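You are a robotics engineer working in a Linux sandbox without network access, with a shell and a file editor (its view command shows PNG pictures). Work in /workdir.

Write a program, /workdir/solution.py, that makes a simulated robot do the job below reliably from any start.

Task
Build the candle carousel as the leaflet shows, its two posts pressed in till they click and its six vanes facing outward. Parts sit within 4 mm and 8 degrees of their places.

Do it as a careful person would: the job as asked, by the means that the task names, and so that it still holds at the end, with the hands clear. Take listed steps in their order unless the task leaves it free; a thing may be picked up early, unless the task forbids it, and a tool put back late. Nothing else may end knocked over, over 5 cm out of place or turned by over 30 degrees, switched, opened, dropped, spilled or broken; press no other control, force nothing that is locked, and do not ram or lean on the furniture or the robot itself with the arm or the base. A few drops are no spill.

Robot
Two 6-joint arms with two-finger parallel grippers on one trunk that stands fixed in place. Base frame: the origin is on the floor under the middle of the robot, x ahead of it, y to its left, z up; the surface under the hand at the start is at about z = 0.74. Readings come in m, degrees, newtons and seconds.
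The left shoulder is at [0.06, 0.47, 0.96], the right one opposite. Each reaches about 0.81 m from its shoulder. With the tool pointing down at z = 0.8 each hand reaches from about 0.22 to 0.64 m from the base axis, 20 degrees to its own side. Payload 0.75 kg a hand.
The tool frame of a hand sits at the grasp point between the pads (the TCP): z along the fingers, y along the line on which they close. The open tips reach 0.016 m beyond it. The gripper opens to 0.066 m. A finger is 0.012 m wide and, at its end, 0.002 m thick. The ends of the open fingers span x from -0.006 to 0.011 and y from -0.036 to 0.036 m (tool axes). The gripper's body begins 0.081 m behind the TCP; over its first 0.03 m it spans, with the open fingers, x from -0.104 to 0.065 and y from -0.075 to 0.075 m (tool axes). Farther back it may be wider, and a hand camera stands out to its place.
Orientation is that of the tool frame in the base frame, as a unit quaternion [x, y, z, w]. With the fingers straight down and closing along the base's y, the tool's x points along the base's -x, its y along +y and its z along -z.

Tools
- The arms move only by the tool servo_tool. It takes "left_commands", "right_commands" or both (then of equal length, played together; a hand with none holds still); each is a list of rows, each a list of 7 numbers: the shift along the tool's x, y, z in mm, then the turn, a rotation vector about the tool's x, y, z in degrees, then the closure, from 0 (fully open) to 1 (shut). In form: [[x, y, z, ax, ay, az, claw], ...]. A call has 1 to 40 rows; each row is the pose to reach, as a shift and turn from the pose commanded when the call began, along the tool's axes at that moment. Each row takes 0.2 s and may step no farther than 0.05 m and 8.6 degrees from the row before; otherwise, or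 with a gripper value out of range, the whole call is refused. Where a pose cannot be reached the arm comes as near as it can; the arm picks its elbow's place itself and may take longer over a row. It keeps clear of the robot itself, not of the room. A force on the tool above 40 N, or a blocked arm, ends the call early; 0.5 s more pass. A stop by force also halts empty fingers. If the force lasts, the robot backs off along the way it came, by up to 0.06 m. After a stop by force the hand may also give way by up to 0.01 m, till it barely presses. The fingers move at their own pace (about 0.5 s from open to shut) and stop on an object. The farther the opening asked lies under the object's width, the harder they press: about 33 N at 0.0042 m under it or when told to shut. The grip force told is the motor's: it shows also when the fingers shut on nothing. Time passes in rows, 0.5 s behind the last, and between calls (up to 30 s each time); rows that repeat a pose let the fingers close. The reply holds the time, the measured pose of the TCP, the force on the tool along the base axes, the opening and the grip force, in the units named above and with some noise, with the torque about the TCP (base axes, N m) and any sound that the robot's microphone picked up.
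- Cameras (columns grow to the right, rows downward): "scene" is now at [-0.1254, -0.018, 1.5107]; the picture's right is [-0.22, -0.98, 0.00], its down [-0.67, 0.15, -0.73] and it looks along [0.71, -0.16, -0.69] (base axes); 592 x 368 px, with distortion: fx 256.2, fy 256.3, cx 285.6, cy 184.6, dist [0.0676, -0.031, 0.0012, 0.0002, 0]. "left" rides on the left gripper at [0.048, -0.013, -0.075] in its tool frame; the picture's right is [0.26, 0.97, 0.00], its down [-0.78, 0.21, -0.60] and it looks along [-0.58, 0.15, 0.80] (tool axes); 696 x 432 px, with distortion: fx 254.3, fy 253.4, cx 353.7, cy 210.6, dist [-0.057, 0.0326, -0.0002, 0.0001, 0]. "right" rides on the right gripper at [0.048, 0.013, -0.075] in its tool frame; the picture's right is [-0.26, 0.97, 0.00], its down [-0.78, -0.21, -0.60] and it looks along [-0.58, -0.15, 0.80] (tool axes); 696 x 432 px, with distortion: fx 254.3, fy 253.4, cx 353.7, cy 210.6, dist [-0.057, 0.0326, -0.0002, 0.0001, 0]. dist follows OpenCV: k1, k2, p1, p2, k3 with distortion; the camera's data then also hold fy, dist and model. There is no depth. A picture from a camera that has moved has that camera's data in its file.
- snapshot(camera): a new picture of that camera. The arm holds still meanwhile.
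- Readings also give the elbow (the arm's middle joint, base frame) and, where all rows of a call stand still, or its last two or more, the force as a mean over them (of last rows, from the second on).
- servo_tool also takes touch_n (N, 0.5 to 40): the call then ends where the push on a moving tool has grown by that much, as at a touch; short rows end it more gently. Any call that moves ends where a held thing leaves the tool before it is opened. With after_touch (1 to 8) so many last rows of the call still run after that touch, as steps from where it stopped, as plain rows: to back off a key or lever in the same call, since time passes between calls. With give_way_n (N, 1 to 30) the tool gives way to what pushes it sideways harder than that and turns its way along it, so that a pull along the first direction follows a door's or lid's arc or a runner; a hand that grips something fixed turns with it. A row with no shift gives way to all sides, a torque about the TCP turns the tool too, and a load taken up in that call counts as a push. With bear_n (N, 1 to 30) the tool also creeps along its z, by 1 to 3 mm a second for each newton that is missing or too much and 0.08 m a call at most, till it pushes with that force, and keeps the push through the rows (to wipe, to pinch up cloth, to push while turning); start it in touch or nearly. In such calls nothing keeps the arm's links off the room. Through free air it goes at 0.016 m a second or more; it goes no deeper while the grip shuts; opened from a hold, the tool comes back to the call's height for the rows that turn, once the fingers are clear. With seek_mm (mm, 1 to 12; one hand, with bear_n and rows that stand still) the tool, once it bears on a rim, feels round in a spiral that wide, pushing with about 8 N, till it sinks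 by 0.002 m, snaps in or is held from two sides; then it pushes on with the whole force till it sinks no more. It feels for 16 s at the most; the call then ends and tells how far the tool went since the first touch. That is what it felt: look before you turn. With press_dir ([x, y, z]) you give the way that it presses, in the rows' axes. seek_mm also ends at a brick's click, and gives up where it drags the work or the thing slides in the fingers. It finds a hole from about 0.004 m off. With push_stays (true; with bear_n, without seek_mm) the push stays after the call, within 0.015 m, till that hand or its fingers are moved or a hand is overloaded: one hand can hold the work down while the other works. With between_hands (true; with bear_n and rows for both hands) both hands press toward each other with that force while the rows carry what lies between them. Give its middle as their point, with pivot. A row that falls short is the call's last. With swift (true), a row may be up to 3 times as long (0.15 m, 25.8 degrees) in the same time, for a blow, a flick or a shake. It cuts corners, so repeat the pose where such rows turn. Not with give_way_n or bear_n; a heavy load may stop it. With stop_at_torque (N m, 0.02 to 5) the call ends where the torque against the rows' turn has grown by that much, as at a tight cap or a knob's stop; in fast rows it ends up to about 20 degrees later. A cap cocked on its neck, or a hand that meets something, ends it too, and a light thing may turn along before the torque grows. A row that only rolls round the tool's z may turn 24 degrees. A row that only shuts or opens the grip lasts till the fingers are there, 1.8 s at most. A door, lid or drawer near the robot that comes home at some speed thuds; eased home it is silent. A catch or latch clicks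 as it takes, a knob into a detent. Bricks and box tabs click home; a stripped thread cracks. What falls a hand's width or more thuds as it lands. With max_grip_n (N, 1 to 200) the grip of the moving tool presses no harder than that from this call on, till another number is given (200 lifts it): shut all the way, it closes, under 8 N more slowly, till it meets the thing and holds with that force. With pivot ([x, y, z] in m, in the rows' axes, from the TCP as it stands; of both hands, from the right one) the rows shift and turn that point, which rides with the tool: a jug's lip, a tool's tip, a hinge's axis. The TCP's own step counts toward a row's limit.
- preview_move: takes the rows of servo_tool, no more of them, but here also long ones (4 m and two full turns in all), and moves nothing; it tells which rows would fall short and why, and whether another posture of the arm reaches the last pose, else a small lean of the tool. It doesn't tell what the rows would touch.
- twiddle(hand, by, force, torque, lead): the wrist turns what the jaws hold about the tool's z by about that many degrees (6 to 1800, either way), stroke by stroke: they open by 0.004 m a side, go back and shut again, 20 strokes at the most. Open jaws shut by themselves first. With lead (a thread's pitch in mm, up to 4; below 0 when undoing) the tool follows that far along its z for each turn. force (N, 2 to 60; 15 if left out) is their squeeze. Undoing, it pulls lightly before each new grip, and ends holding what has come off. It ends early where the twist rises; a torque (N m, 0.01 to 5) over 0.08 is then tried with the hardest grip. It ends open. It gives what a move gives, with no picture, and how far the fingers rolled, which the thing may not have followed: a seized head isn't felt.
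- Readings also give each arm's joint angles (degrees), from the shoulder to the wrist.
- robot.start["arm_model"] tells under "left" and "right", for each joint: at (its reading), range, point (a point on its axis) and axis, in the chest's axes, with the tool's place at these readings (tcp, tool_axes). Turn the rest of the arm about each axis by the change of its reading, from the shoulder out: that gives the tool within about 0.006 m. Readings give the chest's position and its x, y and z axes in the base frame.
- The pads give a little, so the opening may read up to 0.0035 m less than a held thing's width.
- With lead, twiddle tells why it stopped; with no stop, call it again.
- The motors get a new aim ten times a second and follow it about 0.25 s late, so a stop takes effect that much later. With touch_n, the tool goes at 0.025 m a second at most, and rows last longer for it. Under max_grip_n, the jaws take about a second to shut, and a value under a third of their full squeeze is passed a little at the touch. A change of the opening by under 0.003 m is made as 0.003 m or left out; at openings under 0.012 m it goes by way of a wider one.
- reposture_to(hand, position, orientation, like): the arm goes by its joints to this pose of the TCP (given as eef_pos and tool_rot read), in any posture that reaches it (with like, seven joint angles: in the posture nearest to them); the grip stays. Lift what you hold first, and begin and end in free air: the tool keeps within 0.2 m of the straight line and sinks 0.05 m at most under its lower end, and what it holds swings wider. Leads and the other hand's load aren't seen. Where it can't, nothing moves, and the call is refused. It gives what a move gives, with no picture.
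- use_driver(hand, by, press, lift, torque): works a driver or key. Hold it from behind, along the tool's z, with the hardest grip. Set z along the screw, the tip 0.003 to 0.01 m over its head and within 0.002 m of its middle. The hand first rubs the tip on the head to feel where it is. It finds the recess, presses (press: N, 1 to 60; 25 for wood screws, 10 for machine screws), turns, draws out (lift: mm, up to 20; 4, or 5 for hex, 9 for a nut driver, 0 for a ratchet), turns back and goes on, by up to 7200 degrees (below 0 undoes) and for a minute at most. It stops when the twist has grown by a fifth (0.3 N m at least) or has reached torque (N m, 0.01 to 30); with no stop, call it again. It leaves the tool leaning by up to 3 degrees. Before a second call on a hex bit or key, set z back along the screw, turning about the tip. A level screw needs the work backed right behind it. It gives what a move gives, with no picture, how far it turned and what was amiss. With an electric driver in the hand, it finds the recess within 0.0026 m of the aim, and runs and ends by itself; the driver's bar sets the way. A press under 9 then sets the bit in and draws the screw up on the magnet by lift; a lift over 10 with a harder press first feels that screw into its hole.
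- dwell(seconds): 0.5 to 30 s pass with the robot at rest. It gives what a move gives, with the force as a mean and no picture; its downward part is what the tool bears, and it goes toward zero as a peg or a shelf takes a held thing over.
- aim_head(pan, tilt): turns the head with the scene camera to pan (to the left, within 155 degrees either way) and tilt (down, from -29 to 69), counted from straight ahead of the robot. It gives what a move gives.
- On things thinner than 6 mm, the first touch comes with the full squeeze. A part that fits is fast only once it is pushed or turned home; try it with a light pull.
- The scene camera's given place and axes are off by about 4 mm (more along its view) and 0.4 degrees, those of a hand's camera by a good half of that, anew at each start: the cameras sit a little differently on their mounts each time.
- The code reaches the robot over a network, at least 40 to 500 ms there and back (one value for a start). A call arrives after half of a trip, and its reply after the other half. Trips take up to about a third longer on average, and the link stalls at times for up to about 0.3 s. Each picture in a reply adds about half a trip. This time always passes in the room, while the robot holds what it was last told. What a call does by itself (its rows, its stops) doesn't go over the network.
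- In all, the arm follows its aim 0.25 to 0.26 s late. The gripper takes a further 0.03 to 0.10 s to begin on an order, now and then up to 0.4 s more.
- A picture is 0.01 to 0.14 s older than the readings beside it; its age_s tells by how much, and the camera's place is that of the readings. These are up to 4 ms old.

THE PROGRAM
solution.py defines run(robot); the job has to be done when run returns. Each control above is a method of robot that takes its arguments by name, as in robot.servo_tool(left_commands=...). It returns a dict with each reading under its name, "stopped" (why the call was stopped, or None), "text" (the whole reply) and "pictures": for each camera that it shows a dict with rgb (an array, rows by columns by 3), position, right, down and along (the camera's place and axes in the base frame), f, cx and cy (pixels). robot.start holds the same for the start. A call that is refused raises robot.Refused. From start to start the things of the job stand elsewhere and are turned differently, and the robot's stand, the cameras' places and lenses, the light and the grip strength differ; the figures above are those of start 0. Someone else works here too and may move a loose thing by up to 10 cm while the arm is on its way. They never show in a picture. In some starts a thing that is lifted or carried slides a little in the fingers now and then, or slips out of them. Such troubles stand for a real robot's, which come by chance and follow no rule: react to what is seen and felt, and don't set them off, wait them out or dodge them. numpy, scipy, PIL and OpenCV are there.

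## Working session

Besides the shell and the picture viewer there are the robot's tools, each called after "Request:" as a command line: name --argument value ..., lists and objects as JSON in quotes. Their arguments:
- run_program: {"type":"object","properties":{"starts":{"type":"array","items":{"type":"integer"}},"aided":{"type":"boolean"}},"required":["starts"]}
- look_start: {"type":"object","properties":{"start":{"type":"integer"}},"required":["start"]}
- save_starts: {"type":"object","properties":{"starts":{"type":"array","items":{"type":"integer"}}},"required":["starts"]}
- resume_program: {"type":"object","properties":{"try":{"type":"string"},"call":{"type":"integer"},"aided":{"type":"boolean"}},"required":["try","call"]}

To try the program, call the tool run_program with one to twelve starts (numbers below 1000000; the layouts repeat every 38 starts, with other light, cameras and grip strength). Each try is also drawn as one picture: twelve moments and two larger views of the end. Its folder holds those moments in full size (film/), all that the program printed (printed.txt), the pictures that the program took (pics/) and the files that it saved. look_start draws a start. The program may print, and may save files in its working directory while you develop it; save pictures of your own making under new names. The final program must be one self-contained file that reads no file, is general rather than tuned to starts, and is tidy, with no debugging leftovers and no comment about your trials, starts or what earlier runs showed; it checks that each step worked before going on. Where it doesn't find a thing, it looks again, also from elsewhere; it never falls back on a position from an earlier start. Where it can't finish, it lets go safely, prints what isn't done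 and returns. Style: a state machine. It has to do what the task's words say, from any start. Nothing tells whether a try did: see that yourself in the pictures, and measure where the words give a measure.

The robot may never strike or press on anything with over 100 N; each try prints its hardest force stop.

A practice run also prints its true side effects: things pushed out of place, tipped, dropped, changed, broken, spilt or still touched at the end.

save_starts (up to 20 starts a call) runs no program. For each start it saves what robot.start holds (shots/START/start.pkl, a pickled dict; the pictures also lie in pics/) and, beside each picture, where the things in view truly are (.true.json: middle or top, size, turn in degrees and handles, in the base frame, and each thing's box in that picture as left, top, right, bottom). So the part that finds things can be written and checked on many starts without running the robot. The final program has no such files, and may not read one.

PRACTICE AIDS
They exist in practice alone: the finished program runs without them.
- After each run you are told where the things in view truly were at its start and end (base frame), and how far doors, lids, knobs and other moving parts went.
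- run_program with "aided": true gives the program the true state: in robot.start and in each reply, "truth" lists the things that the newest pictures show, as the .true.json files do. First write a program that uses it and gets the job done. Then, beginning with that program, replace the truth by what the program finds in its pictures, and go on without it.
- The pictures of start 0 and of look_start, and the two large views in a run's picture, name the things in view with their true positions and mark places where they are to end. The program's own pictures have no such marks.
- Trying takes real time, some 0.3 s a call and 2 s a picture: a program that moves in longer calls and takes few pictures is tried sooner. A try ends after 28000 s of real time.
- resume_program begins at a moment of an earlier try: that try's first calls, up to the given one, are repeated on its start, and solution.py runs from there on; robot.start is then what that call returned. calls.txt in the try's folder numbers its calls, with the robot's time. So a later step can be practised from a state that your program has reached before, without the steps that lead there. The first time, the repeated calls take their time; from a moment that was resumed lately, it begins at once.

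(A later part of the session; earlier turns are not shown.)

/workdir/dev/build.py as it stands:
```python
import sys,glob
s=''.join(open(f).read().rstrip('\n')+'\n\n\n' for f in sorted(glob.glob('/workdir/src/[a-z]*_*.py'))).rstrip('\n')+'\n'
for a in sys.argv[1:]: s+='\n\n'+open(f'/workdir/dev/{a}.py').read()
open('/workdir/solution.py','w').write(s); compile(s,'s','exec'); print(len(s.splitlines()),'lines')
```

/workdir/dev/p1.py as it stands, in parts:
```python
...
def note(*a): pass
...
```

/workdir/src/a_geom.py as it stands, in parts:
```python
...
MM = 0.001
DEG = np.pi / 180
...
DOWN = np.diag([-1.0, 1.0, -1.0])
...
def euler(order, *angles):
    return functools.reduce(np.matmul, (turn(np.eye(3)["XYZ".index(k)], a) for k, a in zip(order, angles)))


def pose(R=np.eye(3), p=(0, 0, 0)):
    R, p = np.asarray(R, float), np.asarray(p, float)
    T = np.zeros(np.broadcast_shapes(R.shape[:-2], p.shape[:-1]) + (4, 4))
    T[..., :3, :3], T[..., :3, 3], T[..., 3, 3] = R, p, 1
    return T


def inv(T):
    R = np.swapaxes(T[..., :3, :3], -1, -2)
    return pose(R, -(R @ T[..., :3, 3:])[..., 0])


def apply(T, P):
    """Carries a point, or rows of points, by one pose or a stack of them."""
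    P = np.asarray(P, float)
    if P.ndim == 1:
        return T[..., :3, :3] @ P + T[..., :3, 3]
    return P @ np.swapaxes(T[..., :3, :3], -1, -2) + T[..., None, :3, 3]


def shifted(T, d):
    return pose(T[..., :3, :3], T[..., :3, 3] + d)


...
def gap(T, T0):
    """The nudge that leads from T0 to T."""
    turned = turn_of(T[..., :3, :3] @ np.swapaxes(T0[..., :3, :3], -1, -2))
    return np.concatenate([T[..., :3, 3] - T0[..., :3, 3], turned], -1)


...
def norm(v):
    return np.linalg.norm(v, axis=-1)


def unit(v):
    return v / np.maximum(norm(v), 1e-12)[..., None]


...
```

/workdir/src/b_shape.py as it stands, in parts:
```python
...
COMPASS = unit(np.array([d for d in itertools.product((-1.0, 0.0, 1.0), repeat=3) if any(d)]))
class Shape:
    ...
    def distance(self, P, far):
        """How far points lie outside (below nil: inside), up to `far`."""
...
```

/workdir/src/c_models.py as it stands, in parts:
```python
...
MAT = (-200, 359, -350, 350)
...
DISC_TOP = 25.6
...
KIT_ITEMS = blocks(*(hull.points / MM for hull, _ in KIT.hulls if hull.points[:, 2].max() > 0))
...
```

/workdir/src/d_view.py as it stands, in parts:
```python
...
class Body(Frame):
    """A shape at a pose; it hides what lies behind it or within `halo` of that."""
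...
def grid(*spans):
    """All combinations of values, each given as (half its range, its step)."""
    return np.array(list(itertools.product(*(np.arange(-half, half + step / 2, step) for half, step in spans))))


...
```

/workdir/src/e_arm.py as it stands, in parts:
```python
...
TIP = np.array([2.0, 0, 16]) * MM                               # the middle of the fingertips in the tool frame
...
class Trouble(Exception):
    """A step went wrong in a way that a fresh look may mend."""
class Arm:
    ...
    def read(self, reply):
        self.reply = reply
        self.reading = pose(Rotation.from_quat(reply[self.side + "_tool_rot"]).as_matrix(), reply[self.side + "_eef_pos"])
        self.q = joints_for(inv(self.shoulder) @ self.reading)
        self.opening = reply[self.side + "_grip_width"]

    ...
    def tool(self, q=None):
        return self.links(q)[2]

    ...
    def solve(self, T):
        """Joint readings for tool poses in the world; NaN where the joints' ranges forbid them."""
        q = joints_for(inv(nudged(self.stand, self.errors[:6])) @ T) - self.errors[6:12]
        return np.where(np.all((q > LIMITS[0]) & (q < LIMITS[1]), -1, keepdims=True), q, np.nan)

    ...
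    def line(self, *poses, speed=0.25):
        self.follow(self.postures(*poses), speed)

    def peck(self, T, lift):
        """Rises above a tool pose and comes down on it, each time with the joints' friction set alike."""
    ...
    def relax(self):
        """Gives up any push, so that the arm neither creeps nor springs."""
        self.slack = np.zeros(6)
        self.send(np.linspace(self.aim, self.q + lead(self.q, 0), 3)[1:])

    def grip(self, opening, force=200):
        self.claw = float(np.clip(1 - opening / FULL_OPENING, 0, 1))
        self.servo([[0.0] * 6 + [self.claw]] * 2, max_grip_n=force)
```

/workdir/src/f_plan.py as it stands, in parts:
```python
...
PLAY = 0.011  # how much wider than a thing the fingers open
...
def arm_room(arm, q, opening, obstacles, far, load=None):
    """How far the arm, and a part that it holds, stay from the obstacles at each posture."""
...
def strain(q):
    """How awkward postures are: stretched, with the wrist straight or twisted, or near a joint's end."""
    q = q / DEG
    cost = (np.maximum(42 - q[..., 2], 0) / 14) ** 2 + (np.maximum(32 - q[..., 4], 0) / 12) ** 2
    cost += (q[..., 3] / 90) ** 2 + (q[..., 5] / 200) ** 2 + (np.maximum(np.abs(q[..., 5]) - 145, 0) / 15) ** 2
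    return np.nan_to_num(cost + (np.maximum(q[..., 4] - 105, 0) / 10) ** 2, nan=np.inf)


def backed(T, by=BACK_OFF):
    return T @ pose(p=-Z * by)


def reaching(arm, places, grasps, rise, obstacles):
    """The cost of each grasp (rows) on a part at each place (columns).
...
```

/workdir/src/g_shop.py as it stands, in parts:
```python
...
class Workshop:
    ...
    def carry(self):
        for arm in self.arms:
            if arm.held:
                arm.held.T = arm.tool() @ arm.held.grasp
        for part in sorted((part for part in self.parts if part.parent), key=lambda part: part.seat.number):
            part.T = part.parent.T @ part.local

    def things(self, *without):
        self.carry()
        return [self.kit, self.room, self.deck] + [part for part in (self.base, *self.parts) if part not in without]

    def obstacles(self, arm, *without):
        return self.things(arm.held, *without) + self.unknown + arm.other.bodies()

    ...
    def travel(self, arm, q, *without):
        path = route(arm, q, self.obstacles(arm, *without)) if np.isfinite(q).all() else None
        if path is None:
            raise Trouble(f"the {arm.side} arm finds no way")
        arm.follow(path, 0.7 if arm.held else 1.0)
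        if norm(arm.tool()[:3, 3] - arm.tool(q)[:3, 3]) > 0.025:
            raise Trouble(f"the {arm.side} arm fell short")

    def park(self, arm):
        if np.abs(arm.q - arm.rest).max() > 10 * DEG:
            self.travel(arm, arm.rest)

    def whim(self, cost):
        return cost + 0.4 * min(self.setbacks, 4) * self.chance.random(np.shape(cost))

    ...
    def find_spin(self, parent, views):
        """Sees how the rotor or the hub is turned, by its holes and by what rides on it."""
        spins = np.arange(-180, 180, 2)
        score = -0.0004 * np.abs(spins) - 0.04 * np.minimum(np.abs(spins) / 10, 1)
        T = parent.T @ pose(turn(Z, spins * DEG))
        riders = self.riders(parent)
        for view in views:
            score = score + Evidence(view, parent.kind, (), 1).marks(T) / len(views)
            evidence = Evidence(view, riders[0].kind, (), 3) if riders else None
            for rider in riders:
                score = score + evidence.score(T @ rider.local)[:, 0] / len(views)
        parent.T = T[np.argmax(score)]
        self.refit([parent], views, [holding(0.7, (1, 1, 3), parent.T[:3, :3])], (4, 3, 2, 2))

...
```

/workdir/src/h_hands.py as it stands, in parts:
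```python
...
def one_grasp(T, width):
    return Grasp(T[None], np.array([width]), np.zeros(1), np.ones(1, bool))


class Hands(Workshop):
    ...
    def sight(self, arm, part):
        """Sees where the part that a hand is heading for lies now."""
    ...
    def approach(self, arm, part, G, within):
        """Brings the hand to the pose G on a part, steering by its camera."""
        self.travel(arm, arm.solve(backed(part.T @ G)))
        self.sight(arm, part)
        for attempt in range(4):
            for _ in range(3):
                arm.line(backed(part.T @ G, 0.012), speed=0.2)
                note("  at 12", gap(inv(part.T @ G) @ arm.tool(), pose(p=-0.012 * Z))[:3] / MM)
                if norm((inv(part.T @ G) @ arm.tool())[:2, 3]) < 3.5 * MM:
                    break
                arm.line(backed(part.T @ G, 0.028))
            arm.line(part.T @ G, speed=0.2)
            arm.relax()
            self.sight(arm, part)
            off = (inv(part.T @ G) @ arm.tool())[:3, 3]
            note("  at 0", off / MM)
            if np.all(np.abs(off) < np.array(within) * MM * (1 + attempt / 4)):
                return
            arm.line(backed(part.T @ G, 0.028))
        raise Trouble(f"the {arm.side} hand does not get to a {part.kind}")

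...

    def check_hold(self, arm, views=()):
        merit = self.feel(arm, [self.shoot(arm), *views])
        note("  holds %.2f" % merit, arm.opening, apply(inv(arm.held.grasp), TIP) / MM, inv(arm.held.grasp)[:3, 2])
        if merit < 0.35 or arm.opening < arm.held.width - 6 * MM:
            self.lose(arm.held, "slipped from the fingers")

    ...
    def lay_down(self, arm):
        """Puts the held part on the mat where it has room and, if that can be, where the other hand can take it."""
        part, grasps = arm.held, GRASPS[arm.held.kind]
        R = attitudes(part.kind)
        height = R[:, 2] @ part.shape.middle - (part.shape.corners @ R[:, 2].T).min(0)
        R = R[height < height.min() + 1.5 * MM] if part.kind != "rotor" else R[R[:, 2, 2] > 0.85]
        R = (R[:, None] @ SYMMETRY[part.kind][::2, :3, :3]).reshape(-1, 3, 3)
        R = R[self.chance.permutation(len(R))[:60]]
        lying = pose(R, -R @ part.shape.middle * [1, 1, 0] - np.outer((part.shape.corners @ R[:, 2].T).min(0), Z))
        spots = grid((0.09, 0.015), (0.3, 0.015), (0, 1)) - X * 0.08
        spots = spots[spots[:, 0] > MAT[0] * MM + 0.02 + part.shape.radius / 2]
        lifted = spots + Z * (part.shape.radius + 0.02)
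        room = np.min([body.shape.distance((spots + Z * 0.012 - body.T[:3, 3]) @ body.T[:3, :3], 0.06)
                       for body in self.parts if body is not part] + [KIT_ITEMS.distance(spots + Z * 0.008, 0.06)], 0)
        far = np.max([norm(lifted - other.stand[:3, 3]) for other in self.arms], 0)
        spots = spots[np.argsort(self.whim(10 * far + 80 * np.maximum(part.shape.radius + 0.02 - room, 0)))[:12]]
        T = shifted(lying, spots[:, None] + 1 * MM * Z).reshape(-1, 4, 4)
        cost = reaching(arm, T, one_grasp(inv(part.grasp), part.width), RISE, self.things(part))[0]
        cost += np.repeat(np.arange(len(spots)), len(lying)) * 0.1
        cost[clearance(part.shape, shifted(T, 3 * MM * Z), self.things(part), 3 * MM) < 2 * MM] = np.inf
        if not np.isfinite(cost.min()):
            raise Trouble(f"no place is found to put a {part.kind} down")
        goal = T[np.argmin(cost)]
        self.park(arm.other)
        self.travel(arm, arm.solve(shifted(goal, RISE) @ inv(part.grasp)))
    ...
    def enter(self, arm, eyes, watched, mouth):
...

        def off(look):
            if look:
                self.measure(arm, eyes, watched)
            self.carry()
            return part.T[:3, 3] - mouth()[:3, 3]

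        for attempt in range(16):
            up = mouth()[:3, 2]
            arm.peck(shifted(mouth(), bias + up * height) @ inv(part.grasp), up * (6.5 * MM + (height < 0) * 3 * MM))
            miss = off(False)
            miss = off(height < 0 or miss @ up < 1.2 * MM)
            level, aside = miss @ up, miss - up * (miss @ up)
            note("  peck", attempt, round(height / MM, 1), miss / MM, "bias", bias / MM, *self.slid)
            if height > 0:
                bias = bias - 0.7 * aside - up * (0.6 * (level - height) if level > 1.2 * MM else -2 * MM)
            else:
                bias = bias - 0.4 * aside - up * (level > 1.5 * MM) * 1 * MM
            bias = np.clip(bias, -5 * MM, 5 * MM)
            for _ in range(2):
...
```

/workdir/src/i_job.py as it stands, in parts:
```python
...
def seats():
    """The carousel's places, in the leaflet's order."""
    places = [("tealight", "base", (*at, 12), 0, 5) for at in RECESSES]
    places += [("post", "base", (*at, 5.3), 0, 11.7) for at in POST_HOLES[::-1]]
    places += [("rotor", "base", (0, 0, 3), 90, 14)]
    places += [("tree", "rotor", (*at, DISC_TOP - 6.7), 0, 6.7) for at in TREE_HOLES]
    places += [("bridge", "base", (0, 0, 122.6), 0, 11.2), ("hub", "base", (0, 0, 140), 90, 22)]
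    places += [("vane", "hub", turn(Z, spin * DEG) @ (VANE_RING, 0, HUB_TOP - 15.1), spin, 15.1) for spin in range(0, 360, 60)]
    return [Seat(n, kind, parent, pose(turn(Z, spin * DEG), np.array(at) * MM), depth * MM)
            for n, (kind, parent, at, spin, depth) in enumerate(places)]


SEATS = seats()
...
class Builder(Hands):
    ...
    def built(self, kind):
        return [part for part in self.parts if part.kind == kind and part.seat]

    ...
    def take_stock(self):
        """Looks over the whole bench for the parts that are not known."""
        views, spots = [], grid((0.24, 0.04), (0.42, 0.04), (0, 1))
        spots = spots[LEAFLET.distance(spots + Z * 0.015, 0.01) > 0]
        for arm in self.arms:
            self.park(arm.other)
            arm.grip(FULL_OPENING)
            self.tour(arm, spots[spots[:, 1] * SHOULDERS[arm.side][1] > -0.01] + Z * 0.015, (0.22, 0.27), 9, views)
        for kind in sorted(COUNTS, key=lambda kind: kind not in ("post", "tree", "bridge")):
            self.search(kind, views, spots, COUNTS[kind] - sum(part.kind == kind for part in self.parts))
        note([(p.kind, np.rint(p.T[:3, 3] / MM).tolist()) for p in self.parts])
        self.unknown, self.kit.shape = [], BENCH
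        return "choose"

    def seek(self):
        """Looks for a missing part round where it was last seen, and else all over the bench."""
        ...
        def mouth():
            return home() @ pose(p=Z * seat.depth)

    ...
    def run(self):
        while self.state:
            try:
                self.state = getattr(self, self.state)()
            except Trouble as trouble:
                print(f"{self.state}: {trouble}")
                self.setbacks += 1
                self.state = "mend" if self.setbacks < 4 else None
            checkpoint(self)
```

```bash
cd /workdir; cat > dev/ed.py <<'E'
def sub(f,a,b):
    f='/workdir/src/'+f+'.py'; s=open(f).read(); assert s.count(a)==1,(f,a,s.count(a)); open(f,'w').write(s.replace(a,b))
def between(f,a,b,new):
    f='/workdir/src/'+f+'.py'; s=open(f).read(); assert s.count(a)==1,(f,a,s.count(a)); i=s.index(a); j=s.index(b,i) if b else len(s); open(f,'w').write(s[:i]+new+s[j:])
E
python - <<'E'
exec(open('dev/ed.py').read())
sub('h_hands','''    def check_hold(self''','''    def retreat(self, arm):
        """Takes the hand a little way off, where it has the most room."""
        T = arm.tool()
        ways = unit(np.array([Z - T[:3, 2], -T[:3, 2], Z, *(0.6 * COMPASS + Z - T[:3, 2])]))
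        T = shifted(T, ways[:, None] * np.array([[0.008], [0.018], [0.03]]))
        q = arm.solve(T)
        room = np.full(q.shape[:2], -1.0)
        on = np.abs(q - arm.q).max(2) < 30 * DEG
        room[on] = arm_room(arm, q[on], arm.opening, self.obstacles(arm), 0.015, arm.held)
        best = np.argmax(room.sum(1) - 1e-4 * np.arange(len(ways)))
        if room[best, -1] > 2 * MM:
            arm.line(T[best, -1], speed=0.15)

    def free_spots(self, radius, *without):
        """Places on the mat that have room for something and that both arms can reach, the best first."""
        spots = grid((0.09, 0.015), (0.3, 0.015), (0, 1)) - X * 0.08
        spots = spots[spots[:, 0] > MAT[0] * MM + 0.02 + radius / 2]
        room = np.min([body.shape.distance(apply(inv(body.T), spots + Z * 0.01), 0.1)
                       for body in (Body(KIT_ITEMS, np.eye(4)), *self.parts) if body not in without], 0)
        far = np.max([norm(spots - arm.stand[:3, 3]) for arm in self.arms], 0)
        return spots[np.argsort(self.whim(10 * far + 80 * np.maximum(radius + 0.02 - room, 0)))[:12]]

    def shed(self, arm):
        """Lets go, just above the mat, of something that hangs in the fingers in an unknown way."""
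        R = euler("ZY", *(grid((180, 30), (45, 15)) * DEG).T) @ DOWN
        T = pose(R, self.free_spots(0.05)[:, None] + Z * 0.015 - R @ TIP).reshape(-1, 4, 4)
        cost = reaching(arm, T, one_grasp(np.eye(4), 0.04), 0.09 * Z, self.things())[0] + np.arange(len(T)) / len(T)
        T = T[np.argmin(cost)]
        self.park(arm.other)
        self.travel(arm, arm.solve(shifted(T, 0.09 * Z)))
        arm.line(T, speed=0.15)
        arm.relax()
        arm.grip(0.05)
        self.last_seen = dict.fromkeys(self.last_seen, apply(T, TIP))
        arm.line(shifted(T, 0.06 * Z))

    def check_hold(self''')
between('h_hands','''        spots = grid((0.09, 0.015), (0.3, 0.015), (0, 1)) - X * 0.08
        spots = spots[spots[:, 0] > MAT[0] * MM + 0.02 + part.shape.radius / 2]''','        T = shifted(lying','''        spots = self.free_spots(part.shape.radius, part)
''')
between('i_job','''        for arm in self.arms:
            arm.relax()
            if arm.held:''','''        return "choose"

    def run''','''        for arm in self.arms:
            arm.relax()
        for arm in sorted(self.arms, key=lambda arm: arm.held is not None):
            if not arm.held and arm.claw == 1 and arm.other.held and norm((arm.tool() - arm.other.tool())[:3, 3]) < 0.12:
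                arm.grip(arm.opening + PLAY)
            if np.abs(arm.q - arm.rest).max() > 10 * DEG:
                self.retreat(arm)
            if arm.held:
                self.check_hold(arm)
            elif arm.claw == 1 and arm.opening > 1.5 * MM:
                self.shed(arm)
''')
E
python dev/build.py spy go cfg
```

```text
2164 lines
```

Request:
resume_program --try "020_start3" --call 456

```text
start 3: the program ran to its end; ended at 1085 s after 264 calls; force stops 0; side effects: carousel tree is still touched; picture: runs/023_start3/film.png
truly, at the start (base frame, m): red tealight middle [0.326, -0.09, 0.757], turned 85.0 degrees; red tealight middle [0.323, 0.116, 0.757], turned -141.0 degrees; red tealight middle [0.42, 0.106, 0.757], turned -95.0 degrees; red tealight middle [0.321, -0.026, 0.757], turned -140.0 degrees; carousel rotor middle [0.472, 0.234, 0.814], turned -33.0 degrees; little tree middle [0.58, 0.057, 0.784], turned -90.0 degrees; little tree middle [0.58, 0.007, 0.784], turned -90.0 degrees; bridge bar middle [0.59, -0.383, 0.765], turned -90.0 degrees; vane hub middle [0.495, 0.017, 0.768], turned -90.0 degrees; carousel vane middle [0.392, -0.33, 0.761], turned 123.0 degrees; carousel vane middle [0.341, -0.222, 0.761], turned -128.0 degrees; carousel vane middle [0.322, -0.383, 0.764], turned -64.0 degrees; carousel vane middle [0.689, -0.439, 0.761], turned -71.0 degrees; carousel vane middle [0.332, -0.507, 0.755], turned 33.0 degrees; carousel vane middle [0.513, -0.462, 0.761], turned -143.0 degrees; carousel post middle [0.58, 0.162, 0.817], turned -90.0 degrees
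truly, at the end (base frame, m): red tealight middle [0.53, -0.209, 0.77], turned 55.0 degrees; red tealight middle [0.527, -0.128, 0.77], turned -167.0 degrees; red tealight middle [0.413, -0.214, 0.77], turned 103.0 degrees; red tealight middle [0.411, -0.133, 0.77], turned -159.0 degrees; carousel rotor middle [0.474, -0.175, 0.833], turned 63.0 degrees; little tree middle [0.542, -0.165, 0.776], turned -109.0 degrees; little tree middle [0.482, -0.152, 0.822], turned -160.0 degrees; bridge bar middle [0.59, -0.383, 0.765], turned -90.0 degrees; vane hub middle [0.495, 0.017, 0.768], turned -90.0 degrees; carousel vane middle [0.392, -0.33, 0.761], turned 123.0 degrees; carousel vane middle [0.341, -0.222, 0.761], turned -128.0 degrees; carousel vane middle [0.323, -0.383, 0.764], turned -64.0 degrees; carousel vane middle [0.331, -0.508, 0.755], turned 30.0 degrees; carousel vane middle [0.513, -0.462, 0.761], turned -143.0 degrees; carousel post middle [0.473, -0.244, 0.819], turned -103.0 degrees; carousel post middle [0.467, -0.1, 0.819], turned -117.0 degrees
fetch: the right arm is at the end of its reach
build_in: the left arm is at the end of its reach
build_in: the left arm is at the end of its reach
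build_in: a tree does not sit in its place
build_in: the right arm was stopped: stopped in row 20 (right hand): the arm was blocked (hand on the other arm); the commanded pose is now the measured one
```

```bash
cd /workdir; cut -c1-175 runs/023_start3/notes.txt | grep -v '  sees\|  at 12' | head -130
```

```text
== fetch n=456 t=0 cpu=1
fetch tree right [5.28 2.25 5.25 4.49] [100.41 164.72   6.58] [ 3.1   0.83 33.17] [ 0.62  0.17 -0.77] [ 0.61  0.16 -0.77]
!! fetch: the right arm is at the end of its reach
== mend n=461 t=669.7 cpu=17
== choose n=464 t=673.5 cpu=17
== fetch n=464 t=673.5 cpu=17
fetch tree right [5.82  inf 5.45 5.31] [100.65 215.07   8.83] [ 1.92  3.32 33.79] [ 0.38  0.66 -0.64] [ 0.42  0.64 -0.64]
  at 0 [-1.7   0.6  -0.84]
  closed 0.012 [ 0.86  2.05  4.92  0.37 -0.46  0.49]
  holds 0.62 0.012 [ 2.43  4.47 37.87] [ 0.37  0.66 -0.65]
== deliver n=474 t=689.6 cpu=21
deliver inf 6.848
meet 1.659 [-54.37 259.31 133.01] [ 70.9   44.06  71.32 -61.36  37.28 -59.19] [-27.07  43.73  72.69 -54.49  86.5    3.41]
  holds 0.71 0.012 [ 2.52  4.77 37.69] [ 0.36  0.67 -0.65]
  at 0 [0.29 0.64 2.13]
  closed 0.019 [-0.92 -0.62 -1.25 -0.2   0.68 -0.71]
  holds 0.69 0.019 [-3.63  4.08 29.88] [-0.54  0.54  0.64]
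== deliver n=491 t=718.0 cpu=22
deliver inf 3.462
meet 2.256 [-120.45  264.3   184.36] [-28.36  44.55  74.65 -69.79 107.36 -39.48] [ 78.2   39.05  64.32 -54.16  56.71 -27.61]
  holds 0.70 0.019 [-3.38  4.1  30.19] [-0.55  0.55  0.63]
  at 0 [-0.41  0.02 -0.65]
  closed 0.012 [-0.62  0.7   0.31  0.25  0.61  0.13]
  holds 0.72 0.012 [ 0.33  0.61 33.7 ] [ 0.  0. -1.]
== deliver n=508 t=743.4 cpu=24
deliver 0.360 inf
== build_in n=508 t=743.4 cpu=24
  above left [ 0.2  0.1 -0.1 -0.3  0.1 -0. ] 0.680 [ 1.5 -1.3  0.6] [  0.34   2.46 155.73]
  peck 0 3.500 [-0.8   0.6   4.35] bias [0. 0. 0.] [ 0.2  0.1 -0.1 -0.3  0.1 -0. ] 0.680 [ 1.5 -1.3  0.6] [  0.34   2.46 155.73]
  peck 1 -3.500 [2.11 0.68 0.65] bias [ 0.58 -0.31 -0.51] [-0.  -0.   0.7 -0.1  0.3 -0. ] 0.660 [ 1.8 -1.7  0.7] [ -0.29   3.04 156.42]
  peck 2 -3.500 [ 0.78 -0.14 -0.68] bias [-0.26 -0.57 -0.49] [ 0.1  0.1 -0.1 -0.1 -0.2  0. ] 0.690 [ 2.2 -1.6  0.6] [  0.11   3.04 156.53]
  peck 3 -3.500 [-0.68 -1.16 -1.04] bias [-0.57 -0.53 -0.5 ] [-0.5  0.2 -0.1 -0.2 -0.4  0. ] 0.690 [ 1.3 -1.7  0.8] [  0.57   2.75 157.16]
    coax [-0.15  0.24 -1.4 ] [0.1 0.  0.3 0.  0.3 0. ] 0.680 [ 1.3 -1.7  0.7] [  0.34   3.15 156.53]
    coax [-1.07  0.12 -1.76] [ 0.   0.3  0.3 -0.4  0.4  0. ] 0.700 [ 1.1 -1.7  0.7] [  1.15   2.86 158.08]
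  peck 4 -3.500 [ 0.28  0.23 -1.52] bias [-0.3  -0.09 -0.52] [ 0.2 -0.3  0.3  0.2  0.2 -0. ] 0.680 [ 1.5 -1.7  0.8] [  1.43   2.86 157.91]
    coax [-0.02  0.4  -1.81] [ 0.   0.1 -0.1 -0.1 -0.1  0. ] 0.680 [ 1.5 -1.7  0.8] [  2.06   2.46 159.51]
    coax [ 0.15  0.22 -4.32] [ 0.7  0.1 -0.  -0.2  1.3  0. ] 0.720 [ 1.4 -1.7  0.7] [  2.81   1.49 158.88]
  push [ 0.58 -0.56  1.82] [-1.32 -3.79 -3.93] [ 0.2  0.2 -0.2 -0.2  0.1  0. ] 0.730 [ 1.5 -1.7  0.8] [  3.09   1.15 161.69]
  push [ 0.32 -0.13  1.55] [-1.16 -3.05 -4.98] [-0.3  0.6  0.1 -0.8 -0.6  0. ] 0.730 [ 1.5 -1.6  0.8] [  2.92   1.43 162.66]
  push [ 0.68 -0.16  1.55] [-1.05 -3.   -4.96] [ 0.3 -0.1 -0.4  0.1  0.1 -0. ] 0.710 [ 1.4 -1.6  0.7] [  2.75   1.43 162.61]
  rests [ 2.06 -1.15 -1.91 -0.47  0.75 -0.07] 0.70 110 [ 31.19 -10.59  21.67] [ 0.78  2.85 57.22] base [ 2.26 -1.65  0.1   0.01 -0.01  0.58]
  seated [-1.64 -0.24  0.61 -1.61  3.29 -6.29]
== choose n=566 t=805.9 cpu=33
== fetch n=566 t=805.9 cpu=33
fetch tree left [1.74  inf] [100.11 164.86   7.92] [ 3.7  -0.99 33.79] [ 0.74 -0.2  -0.64] [ 0.72 -0.21 -0.66]
  at 0 [-3.87 -0.01  0.35]
  at 0 [-0.64 -1.15 -0.06]
  closed 0.015 [-0.48 -1.4   0.31 -0.27  0.24  0.03]
  holds 0.71 0.015 [ 3.44 -0.59 34.16] [ 0.72 -0.2  -0.66]
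== deliver n=582 t=833.1 cpu=36
deliver 0.388 inf
== build_in n=582 t=833.1 cpu=36
  above right [-0.9  0.1 -0.4 -0.6 -4.5  0.4] 0.640 [ 1.4 -1.4  0.3] [  3.9    0.46 162.72]
!! build_in: the left arm is at the end of its reach
== mend n=589 t=850.7 cpu=39
  holds 0.73 0.015 [ 5.17 -0.81 33.18] [ 0.66 -0.2  -0.72]
== choose n=594 t=858.2 cpu=40
== deliver n=594 t=858.2 cpu=40
deliver inf 7.811
meet 1.726 [-104.35  260.39  121.7 ] [-25.25  57.5   55.22 -63.82 103.5   32.33] [ 69.2   44.68  66.85 -47.14  38.27 -72.88]
  holds 0.69 0.015 [ 5.23 -0.76 33.6 ] [ 0.66 -0.2  -0.72]
  at 0 [ 2.32 -1.97 -1.35]
  at 0 [ 1.35 -2.39 -1.12]
  closed 0.022 [0.04 1.44 1.58 0.22 1.1  0.19]
  holds 0.67 0.022 [-0.54  3.05 15.73] [-0.01  0.95  0.31]
== deliver n=617 t=901.6 cpu=41
deliver inf 4.650
meet 1.965 [-124.08  137.82  126.32] [47.73 46.88 53.96 28.06 85.32 95.24] [-80.87  48.13  79.55  77.15  83.21 -37.14]
  holds 0.74 0.022 [-0.43  2.74 15.76] [-0.02  0.95  0.31]
  at 0 [-2.33  1.19  0.08]
  at 0 [-0.7  -0.49  1.17]
  closed 0.012 [ 0.66 -0.65 -0.78 -0.43 -0.01 -0.12]
  holds 0.69 0.012 [ 5.24 -0.11 34.81] [ 0.86  0.   -0.51]
== deliver n=640 t=939.5 cpu=43
deliver 1.220 inf
== build_in n=640 t=939.5 cpu=43
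  above right [ 0.4  0.3  0.1 -0.2 -0.7 -0.4] 0.690 [ 1.9 -0.9  0.4] [  3.9    0.63 163.87]
  peck 0 3.500 [ 1.74 -0.8   4.91] bias [0. 0. 0.] [ 0.4  0.3  0.1 -0.2 -0.7 -0.4] 0.690 [ 1.9 -0.9  0.4] [  3.9    0.63 163.87]
  peck 1 3.500 [-0.13  1.34  1.45] bias [-1.04  0.59 -0.84] [ 0.4  0.3  0.1 -0.2 -0.7 -0.4] 0.690 [ 1.9 -0.9  0.4] [  3.9    0.63 163.87]
  peck 2 -3.500 [ 0.28 -0.69  1.21] bias [-0.8  -0.32  0.38] [-0.2  0.1 -0.2 -0.2 -0.6 -0.3] 0.710 [ 2.  -0.9  0.5] [  1.78  -0.34 165.99]
!! build_in: the left arm is at the end of its reach
== mend n=655 t=964.7 cpu=46
  holds 0.67 0.012 [ 4.61 -0.14 34.57] [ 0.87  0.01 -0.49]
== choose n=660 t=971.3 cpu=46
== deliver n=660 t=971.3 cpu=46
deliver 4.612 7.769
== build_in n=660 t=971.3 cpu=47
  above right [-0.3  0.  -0.3 -0.  -0.7 -0.1] 0.700 [ 1.8 -0.7  0.7] [  0.23   0.06 161.52]
  peck 0 3.500 [ 0.73 -0.1   4.38] bias [0. 0. 0.] [-0.3  0.  -0.3 -0.  -0.7 -0.1] 0.700 [ 1.8 -0.7  0.7] [  0.23   0.06 161.52]
  peck 1 -3.500 [-0.51 -1.34 -3.98] bias [-0.5   0.07 -0.53] [-0.3  0.5  0.1 -0.2 -0.1 -0.4] 0.640 [ 1.9 -0.8  0.6] [ -0.4   -0.34 161.4 ]
  push [-0.11 -0.54  0.62] [-0.94  0.55 -1.11] [ 0.2 -0.2 -0.3  0.   0.   0.1] 0.710 [ 1.9 -0.7  0.4] [ -0.11   0.29 163.24]
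  rests [-0.14  0.36 -0.11  0.93 -0.6  -0.  ] 0.73 164 [-25.49   7.5   23.32] [ 0.04  0.24 57.3 ] base [ 1.94 -0.91  0.12 -0.01  0.01  0.57]
  seated [ 50.41  28.72   0.66  -0.2   -0.41 178.91]
!! build_in: a tree does not sit in its place
== mend n=683 t=1001.0 cpu=51
== choose n=687 t=1007.6 cpu=51
== fetch n=687 t=1007.6 cpu=51
fetch tree right [8.87 1.33] [-25.49   7.5   23.32] [ 0.87 -0.   32.08] [ 0.17 -0.   -0.98] [ 0.12 -0.13 -0.98]
  at 0 [1.37 0.67 1.39]
  closed 0.012 [ 0.05 -0.47 -0.98  2.22  0.54  0.38]
  holds 0.68 0.012 [ 1.15 -0.18 30.53] [ 0.13  0.   -0.99]
== deliver n=698 t=1032.0 cpu=56
deliver 0.820 inf
== build_in n=698 t=1032.0 cpu=56
  above left [-2.7 -0.7  1.4  0.7 -3.8  0.1] 0.520 [ 2.1 -1.3  0.8] [  0.29  -0.29 161.98]
  peck 0 3.500 [-52.97  12.91   0.73] bias [0. 0. 0.] [ 1.1 -0.1 -0.2  0.1  1.2  0. ] 0.430 [ 0.8 -1.1  0.9] [  0.11  -0.8  -16.79]
  peck 1 3.500 [ 3.91 -7.84  2.06] bias [ 5.   -5.    1.75] [ 1.1 -0.1 -0.2  0.1  1.2  0. ] 0.430 [ 0.8 -1.1  0.9] [  0.11  -0.8  -16.79]
  peck 2 -3.500 [59.92 -7.27 -1.3 ] bias [2.27 0.46 2.63] [-1.1 -0.   0.4  0.  -1.4  0. ] 0.680 [ 0.2 -1.9  0.4] [   0.06   -1.72 -177.96]
    coax [ 27.38 -28.79   3.47] [-5.4  0.6 -1.9 -0.7 -6.2 -0.2] 0.520 [ 0.5 -1.5  0.4] [ -0.57  -1.78 130.92]
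   [720] servo_tool: stopped in row 20 (right hand): the arm was blocked (hand on the other arm); the commanded pose is now the measured one
!! build_in: the right arm was stopped: stopped in row 20 (right hand): the arm was blocked (hand on the other arm); the commanded pose is now the measured one
== None n=720 t=1084.7 cpu=63
peak MB 140
```

```bash
cd /workdir; python - <<'E'
exec(open('dev/ed.py').read())
sub('f_plan','(np.maximum(42 - q[..., 2], 0) / 14) ** 2','(np.maximum(47 - q[..., 2], 0) / 9) ** 2')
sub('g_shop','''        spins = np.arange(-180, 180, 2)
        score = -0.0004 * np.abs(spins) - 0.04 * np.minimum(np.abs(spins) / 10, 1)''','''        spins = np.arange(-28, 29, 2)
        score = -0.002 * np.abs(spins)''')
between('h_hands','''        self.travel(arm, arm.solve(backed(part.T @ G)))
        self.sight(arm, part)''','''        raise Trouble(f"the {arm.side} hand does not get to''','''        planned = part.T @ G

        def goal():
            kept = shifted(planned, apply(part.T @ G, TIP) - apply(planned, TIP))
            return kept if strain(arm.solve(part.T @ G)) > strain(arm.solve(kept)) + 1 else part.T @ G

        self.travel(arm, arm.solve(backed(planned)))
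        self.sight(arm, part)
        for attempt in range(4):
            for _ in range(3):
                arm.line(backed(goal(), 0.012), speed=0.2)
                note("  at 12", gap(inv(goal()) @ arm.tool(), pose(p=-0.012 * Z))[:3] / MM)
                if norm((inv(goal()) @ arm.tool())[:2, 3]) < 3.5 * MM:
                    break
                arm.line(backed(goal(), 0.028))
            arm.line(goal(), speed=0.2)
            arm.relax()
            self.sight(arm, part)
            off = apply(inv(goal()) @ arm.tool(), TIP) - TIP
            note("  at 0", off / MM)
            if np.all(np.abs(off) < np.array(within) * MM * (1 + attempt / 4)):
                return
            arm.line(backed(goal(), 0.028))
''')
sub('h_hands','''            up = mouth()[:3, 2]
            arm.peck(''','''            up = mouth()[:3, 2]
            if norm(off(False)) > 0.025:
                break
            arm.peck(''')
sub('i_job','("tree", "rotor", (*at, DISC_TOP - 6.7), 0, 6.7)','("tree", "rotor", (*at, DISC_TOP - 6.2), 0, 6.2)')
sub('i_job','self.setbacks < 4','self.setbacks < 8')
E
cat > dev/cfg.py <<'E'
FROM = ('023_start3', 566)
STOP = lambda shop: shop.state == 'choose' and shop.built('hub') or shop.setbacks > 3
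def PREP(shop):
    for p in shop.parts:
        if p.seat: p.seat = SEATS[p.seat.number]
E
python dev/build.py spy go cfg; cat runs/023_start3/calls.txt | sed -n '564,567p' | cut -c1-100
```

```text
2171 lines
564 805.9 s servo_tool
565 806.0 s snapshot
566 806.2 s snapshot
567 814.9 s servo_tool
```

Request:
resume_program --try "023_start3" --call 566

```text
start 3: the program ran to its end; ended at 1270 s after 348 calls; force stops 0; side effects: none; picture: runs/024_start3/film.png
truly, at the start (base frame, m): red tealight middle [0.326, -0.09, 0.757], turned 85.0 degrees; red tealight middle [0.323, 0.116, 0.757], turned -141.0 degrees; red tealight middle [0.42, 0.106, 0.757], turned -95.0 degrees; red tealight middle [0.321, -0.026, 0.757], turned -140.0 degrees; carousel rotor middle [0.472, 0.234, 0.814], turned -33.0 degrees; little tree middle [0.58, 0.057, 0.784], turned -90.0 degrees; little tree middle [0.58, 0.007, 0.784], turned -90.0 degrees; bridge bar middle [0.59, -0.383, 0.765], turned -90.0 degrees; vane hub middle [0.495, 0.017, 0.768], turned -90.0 degrees; carousel vane middle [0.392, -0.33, 0.761], turned 123.0 degrees; carousel vane middle [0.341, -0.222, 0.761], turned -128.0 degrees; carousel vane middle [0.322, -0.383, 0.764], turned -64.0 degrees; carousel vane middle [0.689, -0.439, 0.761], turned -71.0 degrees; carousel vane middle [0.332, -0.507, 0.755], turned 33.0 degrees; carousel vane middle [0.513, -0.462, 0.761], turned -143.0 degrees; carousel post middle [0.58, 0.162, 0.817], turned -90.0 degrees
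truly, at the end (base frame, m): red tealight middle [0.542, -0.199, 0.77], turned 53.0 degrees; red tealight middle [0.541, -0.118, 0.77], turned -168.0 degrees; carousel rotor middle [0.483, -0.158, 0.833], turned -16.0 degrees; little tree middle [0.455, -0.151, 0.798], turned -120.0 degrees; bridge bar middle [0.484, -0.159, 0.876], turned -89.0 degrees; vane hub middle [0.484, -0.157, 0.911], turned -139.0 degrees; carousel vane middle [0.392, -0.33, 0.761], turned 123.0 degrees; carousel vane middle [0.341, -0.222, 0.761], turned -128.0 degrees; carousel vane middle [0.323, -0.383, 0.764], turned -64.0 degrees; carousel vane middle [0.689, -0.439, 0.761], turned -71.0 degrees; carousel vane middle [0.33, -0.508, 0.755], turned 29.0 degrees; carousel vane middle [0.513, -0.462, 0.761], turned -143.0 degrees; carousel post middle [0.484, -0.231, 0.819], turned -105.0 degrees; carousel post middle [0.483, -0.087, 0.819], turned -118.0 degrees; carousel base middle [0.483, -0.159, 0.758], turned -89.0 degrees; carousel project board middle [0.56, -0.158, 0.753], turned -90.0 degrees
build_in: a tree does not sit in its place
build_in: a hub does not sit in its place
build_in: a hub does not sit in its place
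build_in: a hub does not sit in its place
build_in: a hub does not sit in its place
```

```bash
cd /workdir; cut -c1-175 runs/024_start3/notes.txt | grep -v '  sees\|  at 12' | head -110
```

```text
fetch tree left [1.89  inf] [100.11 164.86   7.92] [ 3.7  -0.99 33.79] [ 0.74 -0.2  -0.64] [ 0.72 -0.21 -0.66]
  at 0 [-3.25  0.37 -0.26]
  at 0 [-1.12 -0.89 -0.89]
  closed 0.012 [ 0.84 -0.05  3.16 -0.3  -0.56 -0.18]
  holds 0.66 0.012 [ 4.33 -0.7  37.93] [ 0.73 -0.18 -0.66]
== deliver n=582 t=843.9 cpu=16
deliver 1.368 inf
== build_in n=582 t=843.9 cpu=16
  above right [-0.8  0.   0.1 -0.1 -1.5  0.1] 0.710 [ 2.1 -1.3  0.4] [  3.9    0.4  162.72]
  peck 0 3.500 [-0.25 -2.95  9.42] bias [0. 0. 0.] [-0.8  0.   0.1 -0.1 -1.5  0.1] 0.710 [ 2.1 -1.3  0.4] [  3.9    0.4  162.72]
  peck 1 3.500 [ 1.69 -0.48  1.91] bias [ 0.38  2.08 -3.57] [-0.8  0.   0.1 -0.1 -1.5  0.1] 0.710 [ 2.1 -1.3  0.4] [  3.9    0.4  162.72]
  peck 2 -3.500 [-0.52  6.14  0.52] bias [-0.65  2.44 -2.61] [ 2.3  0.1 -2.8 -0.   4.7  0. ] 0.660 [ 2.1 -1.3  0.6] [  2.06   0.46 166.04]
  peck 3 -3.500 [-0.03  1.53 -5.15] bias [-0.43 -0.02 -2.61] [ 0.7  0.  -0.5 -0.   1.9  0. ] 0.680 [ 2.  -1.4  0.6] [  0.57   0.8  168.05]
  rests [-0.    0.84 -5.91  1.7  -1.56 -0.24] 0.68 184 [-25.98   4.68  24.77] [ 2.19 -2.52 57.2 ] base [ 1.98 -1.29  0.07 -0.    0.01  0.5 ]
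  seated [ 1.12  0.33  2.91  1.87  3.09 -2.39]
!! build_in: a tree does not sit in its place
== mend n=606 t=878.6 cpu=22
== choose n=610 t=885.1 cpu=22
== fetch n=610 t=885.1 cpu=22
fetch tree right [2.93 0.72] [-25.98   4.68  24.77] [ 0.86  1.48 32.3 ] [ 0.17  0.3  -0.94] [ 0.26  0.22 -0.94]
  at 0 [ 2.03 -1.43 -0.69]
  closed 0.012 [-1.76 -1.74 -0.04  1.23 -3.04 -0.35]
  holds 0.69 0.012 [-0.06  0.12 32.98] [ 0.18  0.29 -0.94]
== deliver n=621 t=904.6 cpu=25
deliver 0.043 inf
== build_in n=621 t=904.6 cpu=25
  above left [-0.1  0.   0.1 -0.1 -0.8  0. ] 0.660 [ 1.6 -1.6  0.6] [  1.43   2.86 166.16]
  peck 0 3.500 [-0.8  -1.07  4.09] bias [0. 0. 0.] [-0.1  0.   0.1 -0.1 -0.8  0. ] 0.660 [ 1.6 -1.6  0.6] [  1.43   2.86 166.16]
  peck 1 3.500 [ 0.99 -1.02  2.71] bias [ 0.62  0.87 -0.37] [-0.1  0.   0.1 -0.1 -0.8  0. ] 0.660 [ 1.6 -1.6  0.6] [  1.43   2.86 166.16]
  peck 2 -3.500 [-0.61  0.05 -4.29] bias [-0.01  1.7   0.1 ] [-0.1 -0.1  0.6  0.1 -0.1 -0. ] 0.680 [ 1.5 -1.9  0.6] [  2.06   0.8  166.16]
  push [ 0.29 -0.19 -0.28] [-1.52  0.02 -0.05] [-0.   0.  -0.1 -0.  -0.3  0. ] 0.680 [ 1.5 -1.8  0.6] [  0.92   1.49 166.22]
  rests [-0.54 -0.39 -0.24  2.85 -0.9  -0.03] 0.73 176 [-25.89   4.82  22.47] [ 0.06  0.18 57.3 ] base [ 1.47 -1.83  0.18 -0.01  0.01  0.55]
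  seated [-0.5   2.77 -0.53 -0.07 -0.06 -5.97]
== choose n=645 t=932.4 cpu=29
== fetch n=645 t=932.4 cpu=29
fetch bridge right [ inf 0.34] [ 109.73 -225.18   12.27] [0.  0.  2.4] [ 0.  0. -1.] [-0.02 -0.   -1.  ]
  at 0 [ 0.37 -1.92 -2.38]
  at 0 [-0.86  0.41  1.05]
  closed 0.023 [ 0.05  1.15 -0.92  0.3   0.3  -0.08]
  holds 0.85 0.023 [-0.45  0.55  1.39] [-0.01  0.   -1.  ]
== deliver n=661 t=957.0 cpu=31
deliver 0.103 inf
== build_in n=661 t=957.0 cpu=31
  above left [-0.4  0.2  0.1  0.1  0.1 -0. ] 0.800 [ 2.4 -1.6  0.5] [  0.11  -0.69 172.17]
  peck 0 3.500 [-1.24  0.25  3.54] bias [0. 0. 0.] [-0.4  0.2  0.1  0.1  0.1 -0. ] 0.800 [ 2.4 -1.6  0.5] [  0.11  -0.69 172.17]
  peck 1 3.500 [-0.63  0.61  3.96] bias [ 0.87 -0.18 -0.03] [-0.4  0.2  0.1  0.1  0.1 -0. ] 0.800 [ 2.4 -1.6  0.5] [  0.11  -0.69 172.17]
  peck 2 -3.500 [-0.22  1.06 -1.77] bias [ 1.31 -0.6  -0.3 ] [-0.1  0.1  0.1  0.   0.1  0. ] 0.790 [ 2.6 -1.5  0.4] [  0.17  -1.26 172.06]
    coax [-0.68 -0.79 -7.38] [ 0.1 -0.  -0.1 -0.  -0.1  0. ] 0.770 [ 2.6 -1.7  0.5] [  0.06  -1.38 172.12]
  peck 0 3.500 [-0.05  2.21  5.66] bias [0. 0. 0.] [-0.  -0.1  0.2  0.2 -0.  -0. ] 0.770 [ 2.6 -1.7  0.4] [ -0.74   0.57 -31.4 ] [ -0.57   0.   -15.81]
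  peck 1 3.500 [-0.23  0.58  5.06] bias [ 0.03 -1.54 -1.29] [-0.  -0.1  0.2  0.2 -0.  -0. ] 0.770 [ 2.6 -1.7  0.4] [ -0.74   0.57 -31.4 ] [ -0.57   0.   -15.81]
  peck 2 -3.500 [ 0.14 -0.11 -3.84] bias [ 0.19 -1.95 -2.23] [-0.2 -0.1  0.1  0.  -0.  -0. ] 0.800 [ 2.5 -1.6  0.4] [ -1.03   0.74 -31.4 ] [ -0.74   0.11 -15.81]
  push [-0.3   1.37  1.56] [-0.04 -0.49  0.22] [-0.5 -0.   0.1 -0.   0.3  0. ] 0.730 [ 1.4 -2.   0.3] [ -0.8    0.46 -31.51] [ -0.97   0.17 -15.93]
  push [0.03 1.48 1.55] [-0.06 -0.88  0.2 ] [-0.3 -0.1 -0.1  0.1  0.2  0.1] 0.720 [ 1.4 -2.   0.3] [ -0.8    0.34 -31.46] [ -0.8    0.17 -15.93]
  push [0.33 0.91 1.45] [ 0.01 -1.07  0.14] [ 0.3  0.  -0.1 -0.1 -0.   0. ] 0.750 [ 1.5 -1.8  0.4] [ -0.69   0.29 -31.4 ] [ -0.74   0.29 -15.81]
  rests [-0.33  0.27 -1.97  0.06  0.53 -0.16] 0.71 154 [  1.72  -0.38 123.11] [-0.48 -0.02 57.29] base [ 1.75 -2.05 -0.15 -0.    0.01  0.35]
  seated [-0.04  1.66  0.66  0.02 -0.49  0.11]
== choose n=709 t=1011.0 cpu=37
== fetch n=709 t=1011.0 cpu=37
fetch hub right [5.13 0.88] [ 15.26 175.    -0.39] [ 2.41 -0.65 19.67] [ 0.48 -0.13 -0.87] [ 0.5   0.02 -0.86]
  at 0 [-2.    0.63 -2.3 ]
  at 0 [-0.4  -0.3  -0.73]
  closed 0.019 [-0.91  0.07  1.17 -0.38 -0.29 -0.49]
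  holds 0.58 0.019 [ 1.67 -0.39 20.03] [ 0.51 -0.14 -0.85]
== deliver n=725 t=1035.5 cpu=40
deliver 0.169 inf
== build_in n=725 t=1035.5 cpu=40
  above left [-0.5  0.2  0.1  0.  -0.8 -0.2] 0.610 [ 1.7 -2.2  0.5] [  0.57  -0.11 156.07]
  peck 0 3.500 [1.57 0.18 3.76] bias [0. 0. 0.] [-0.5  0.2  0.1  0.  -0.8 -0.2] 0.610 [ 1.7 -2.2  0.5] [  0.57  -0.11 156.07]
  peck 1 3.500 [-0.53  1.59  4.93] bias [-1.1  -0.12 -0.16] [-0.5  0.2  0.1  0.  -0.8 -0.2] 0.610 [ 1.7 -2.2  0.5] [  0.57  -0.11 156.07]
  peck 2 -3.500 [ 1.16 -0.65  1.18] bias [-0.73 -1.23 -1.02] [-0.2 -0.1 -0.  -0.  -0.6 -0.2] 0.640 [ 1.7 -2.3  0.7] [  1.03   0.29 160.26]
  peck 3 -3.500 [4.23 0.28 0.79] bias [-1.19 -0.97 -1.02] [ 0.1 -0.  -0.1 -0.  -0.2 -0.2] 0.660 [ 1.7 -2.2  0.7] [  0.34  -0.06 160.31]
  peck 4 -3.500 [ 0.04 -0.21 -3.03] bias [-2.88 -1.08 -1.02] [ 0.   0.   0.  -0.1  0.1 -0.1] 0.640 [ 1.8 -2.2  0.6] [ -0.23  -0.4  150.23]
  push [ 1.1  -1.51  2.78] [ 0.72 -0.03  0.29] [ 0.3  0.2  0.7 -0.6  1.4 -0. ] 0.610 [ 1.4 -2.3  0.8] [  0.46  -0.57 152.41]
  push [ 1.4  -0.62  2.61] [ 0.71 -0.32  0.69] [ 0.1  0.   0.2 -0.2  0.7 -0.1] 0.550 [ 1.5 -2.1  0.6] [  0.69  -0.29 150.23]
  push [2.23 0.37 2.96] [ 0.64 -1.23  0.75] [ 0.  -0.1 -0.6  0.2  0.3 -0. ] 0.570 [ 1.6 -2.2  0.6] [  0.86   0.06 150.23]
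  rests [-2.09 -1.44 -0.1  -0.06  1.26 -0.55] 0.67 248 [  2.16  -3.41 142.62] [-0.03 -0.64 57.29] base [ 1.66 -2.25 -0.01 -0.    0.    0.56]
  seated [-0.16 -1.25  2.63  0.53 -0.35  0.32]
!! build_in: a hub does not sit in its place
== mend n=765 t=1086.9 cpu=49
== choose n=769 t=1093.4 cpu=49
== fetch n=769 t=1093.4 cpu=49
fetch hub right [6.11 0.17] [  2.16  -3.41 142.62] [ 0.61  0.61 19.08] [ 0.12  0.12 -0.98] [ 0.04  0.18 -0.98]
  at 0 [ 0.09 -0.17 -0.21]
  closed 0.019 [ 0.29  0.07  0.07 -0.47  0.03  0.86]
  holds 0.63 0.019 [ 0.54  0.5  19.35] [ 0.12  0.12 -0.99]
== deliver n=780 t=1109.4 cpu=50
deliver 0.183 inf
== build_in n=780 t=1109.4 cpu=50
  above left [ 0.  -0.   0.1  0.2  0.2  0.2] 0.710 [ 1.5 -2.   0.7] [  0.4   -0.06 170.11]
  peck 0 3.500 [0.07 1.17 4.45] bias [0. 0. 0.] [ 0.  -0.   0.1  0.2  0.2  0.2] 0.710 [ 1.5 -2.   0.7] [  0.4   -0.06 170.11]
  peck 1 3.500 [-0.18 -0.15  3.46] bias [-0.05 -0.82 -0.57] [ 0.  -0.   0.1  0.2  0.2  0.2] 0.710 [ 1.5 -2.   0.7] [  0.4   -0.06 170.11]
  peck 2 -3.500 [-0.78  0.72  0.8 ] bias [ 0.08 -0.72 -0.54] [ 0.7 -0.  -0.2  0.3  1.8  0.4] 0.690 [ 1.6 -1.9  0.7] [  0.74  -0.06 170.17]
  peck 3 -3.500 [1.96 1.07 0.94] bias [ 0.39 -1.   -0.55] [ 0.1 -0.  -0.1  0.2  0.3  0.4] 0.710 [ 1.5 -1.8  1. ] [  0.29  -0.23 172.46]
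  peck 4 -3.500 [-0.95  0.27 -3.88] bias [-0.39 -1.43 -0.54] [-0.1  0.  -0.1 -0.3 -0.   0.2] 0.700 [ 1.5 -1.7  0.9] [  0.29  -0.4  172.35]
  push [0.81 0.51 3.32] [ 0.57 -0.46 -0.88] [ 0.1  0.  -0.   0.1  0.3  0.1] 0.670 [ 1.4 -1.5  1.2] [  0.57  -0.34 170.63]
  push [1.05 0.91 3.77] [-0.01 -0.53 -1.49] [ 0.4  0.1 -0.4 -0.1  1.1  0.4] 0.680 [ 1.5 -1.2  1.2] [  0.69  -0.46 174.69]
  push [1.55 0.84 3.87] [-1.62 -0.49 -2.03] [ 1.  -0.  -1.   0.1  2.4  0.6] 0.670 [ 2.  -0.8  1.1] [  0.74  -1.09 170.57]
  rests [-2.16 -1.75 -0.13  0.95  0.54 -1.4 ] 0.69 243 [  1.78  -1.41 143.31] [-0.03  0.54 57.29] base [ 2.46 -0.92  0.   -0.    0.01  1.01]
  seated [-0.85 -0.08  3.31 -0.49  0.23 -3.29]
!! build_in: a hub does not sit in its place
== mend n=820 t=1153.9 cpu=57
== choose n=824 t=1160.4 cpu=57
== fetch n=824 t=1160.4 cpu=57
fetch hub right [6.25 0.28] [  1.78  -1.41 143.31] [ 0.  0. 19.] [ 0.  0. -1.] [ 0.   -0.01 -1.  ]
  at 0 [-0.3  -0.64  0.91]
  closed 0.019 [ 0.22 -0.33 -0.42 -0.05 -0.9   0.26]
  holds 0.56 0.019 [ 0.53 -0.21 18.4 ] [ 0. -0. -1.]
== deliver n=835 t=1176.0 cpu=58
deliver 0.351 inf
== build_in n=835 t=1176.0 cpu=58
```

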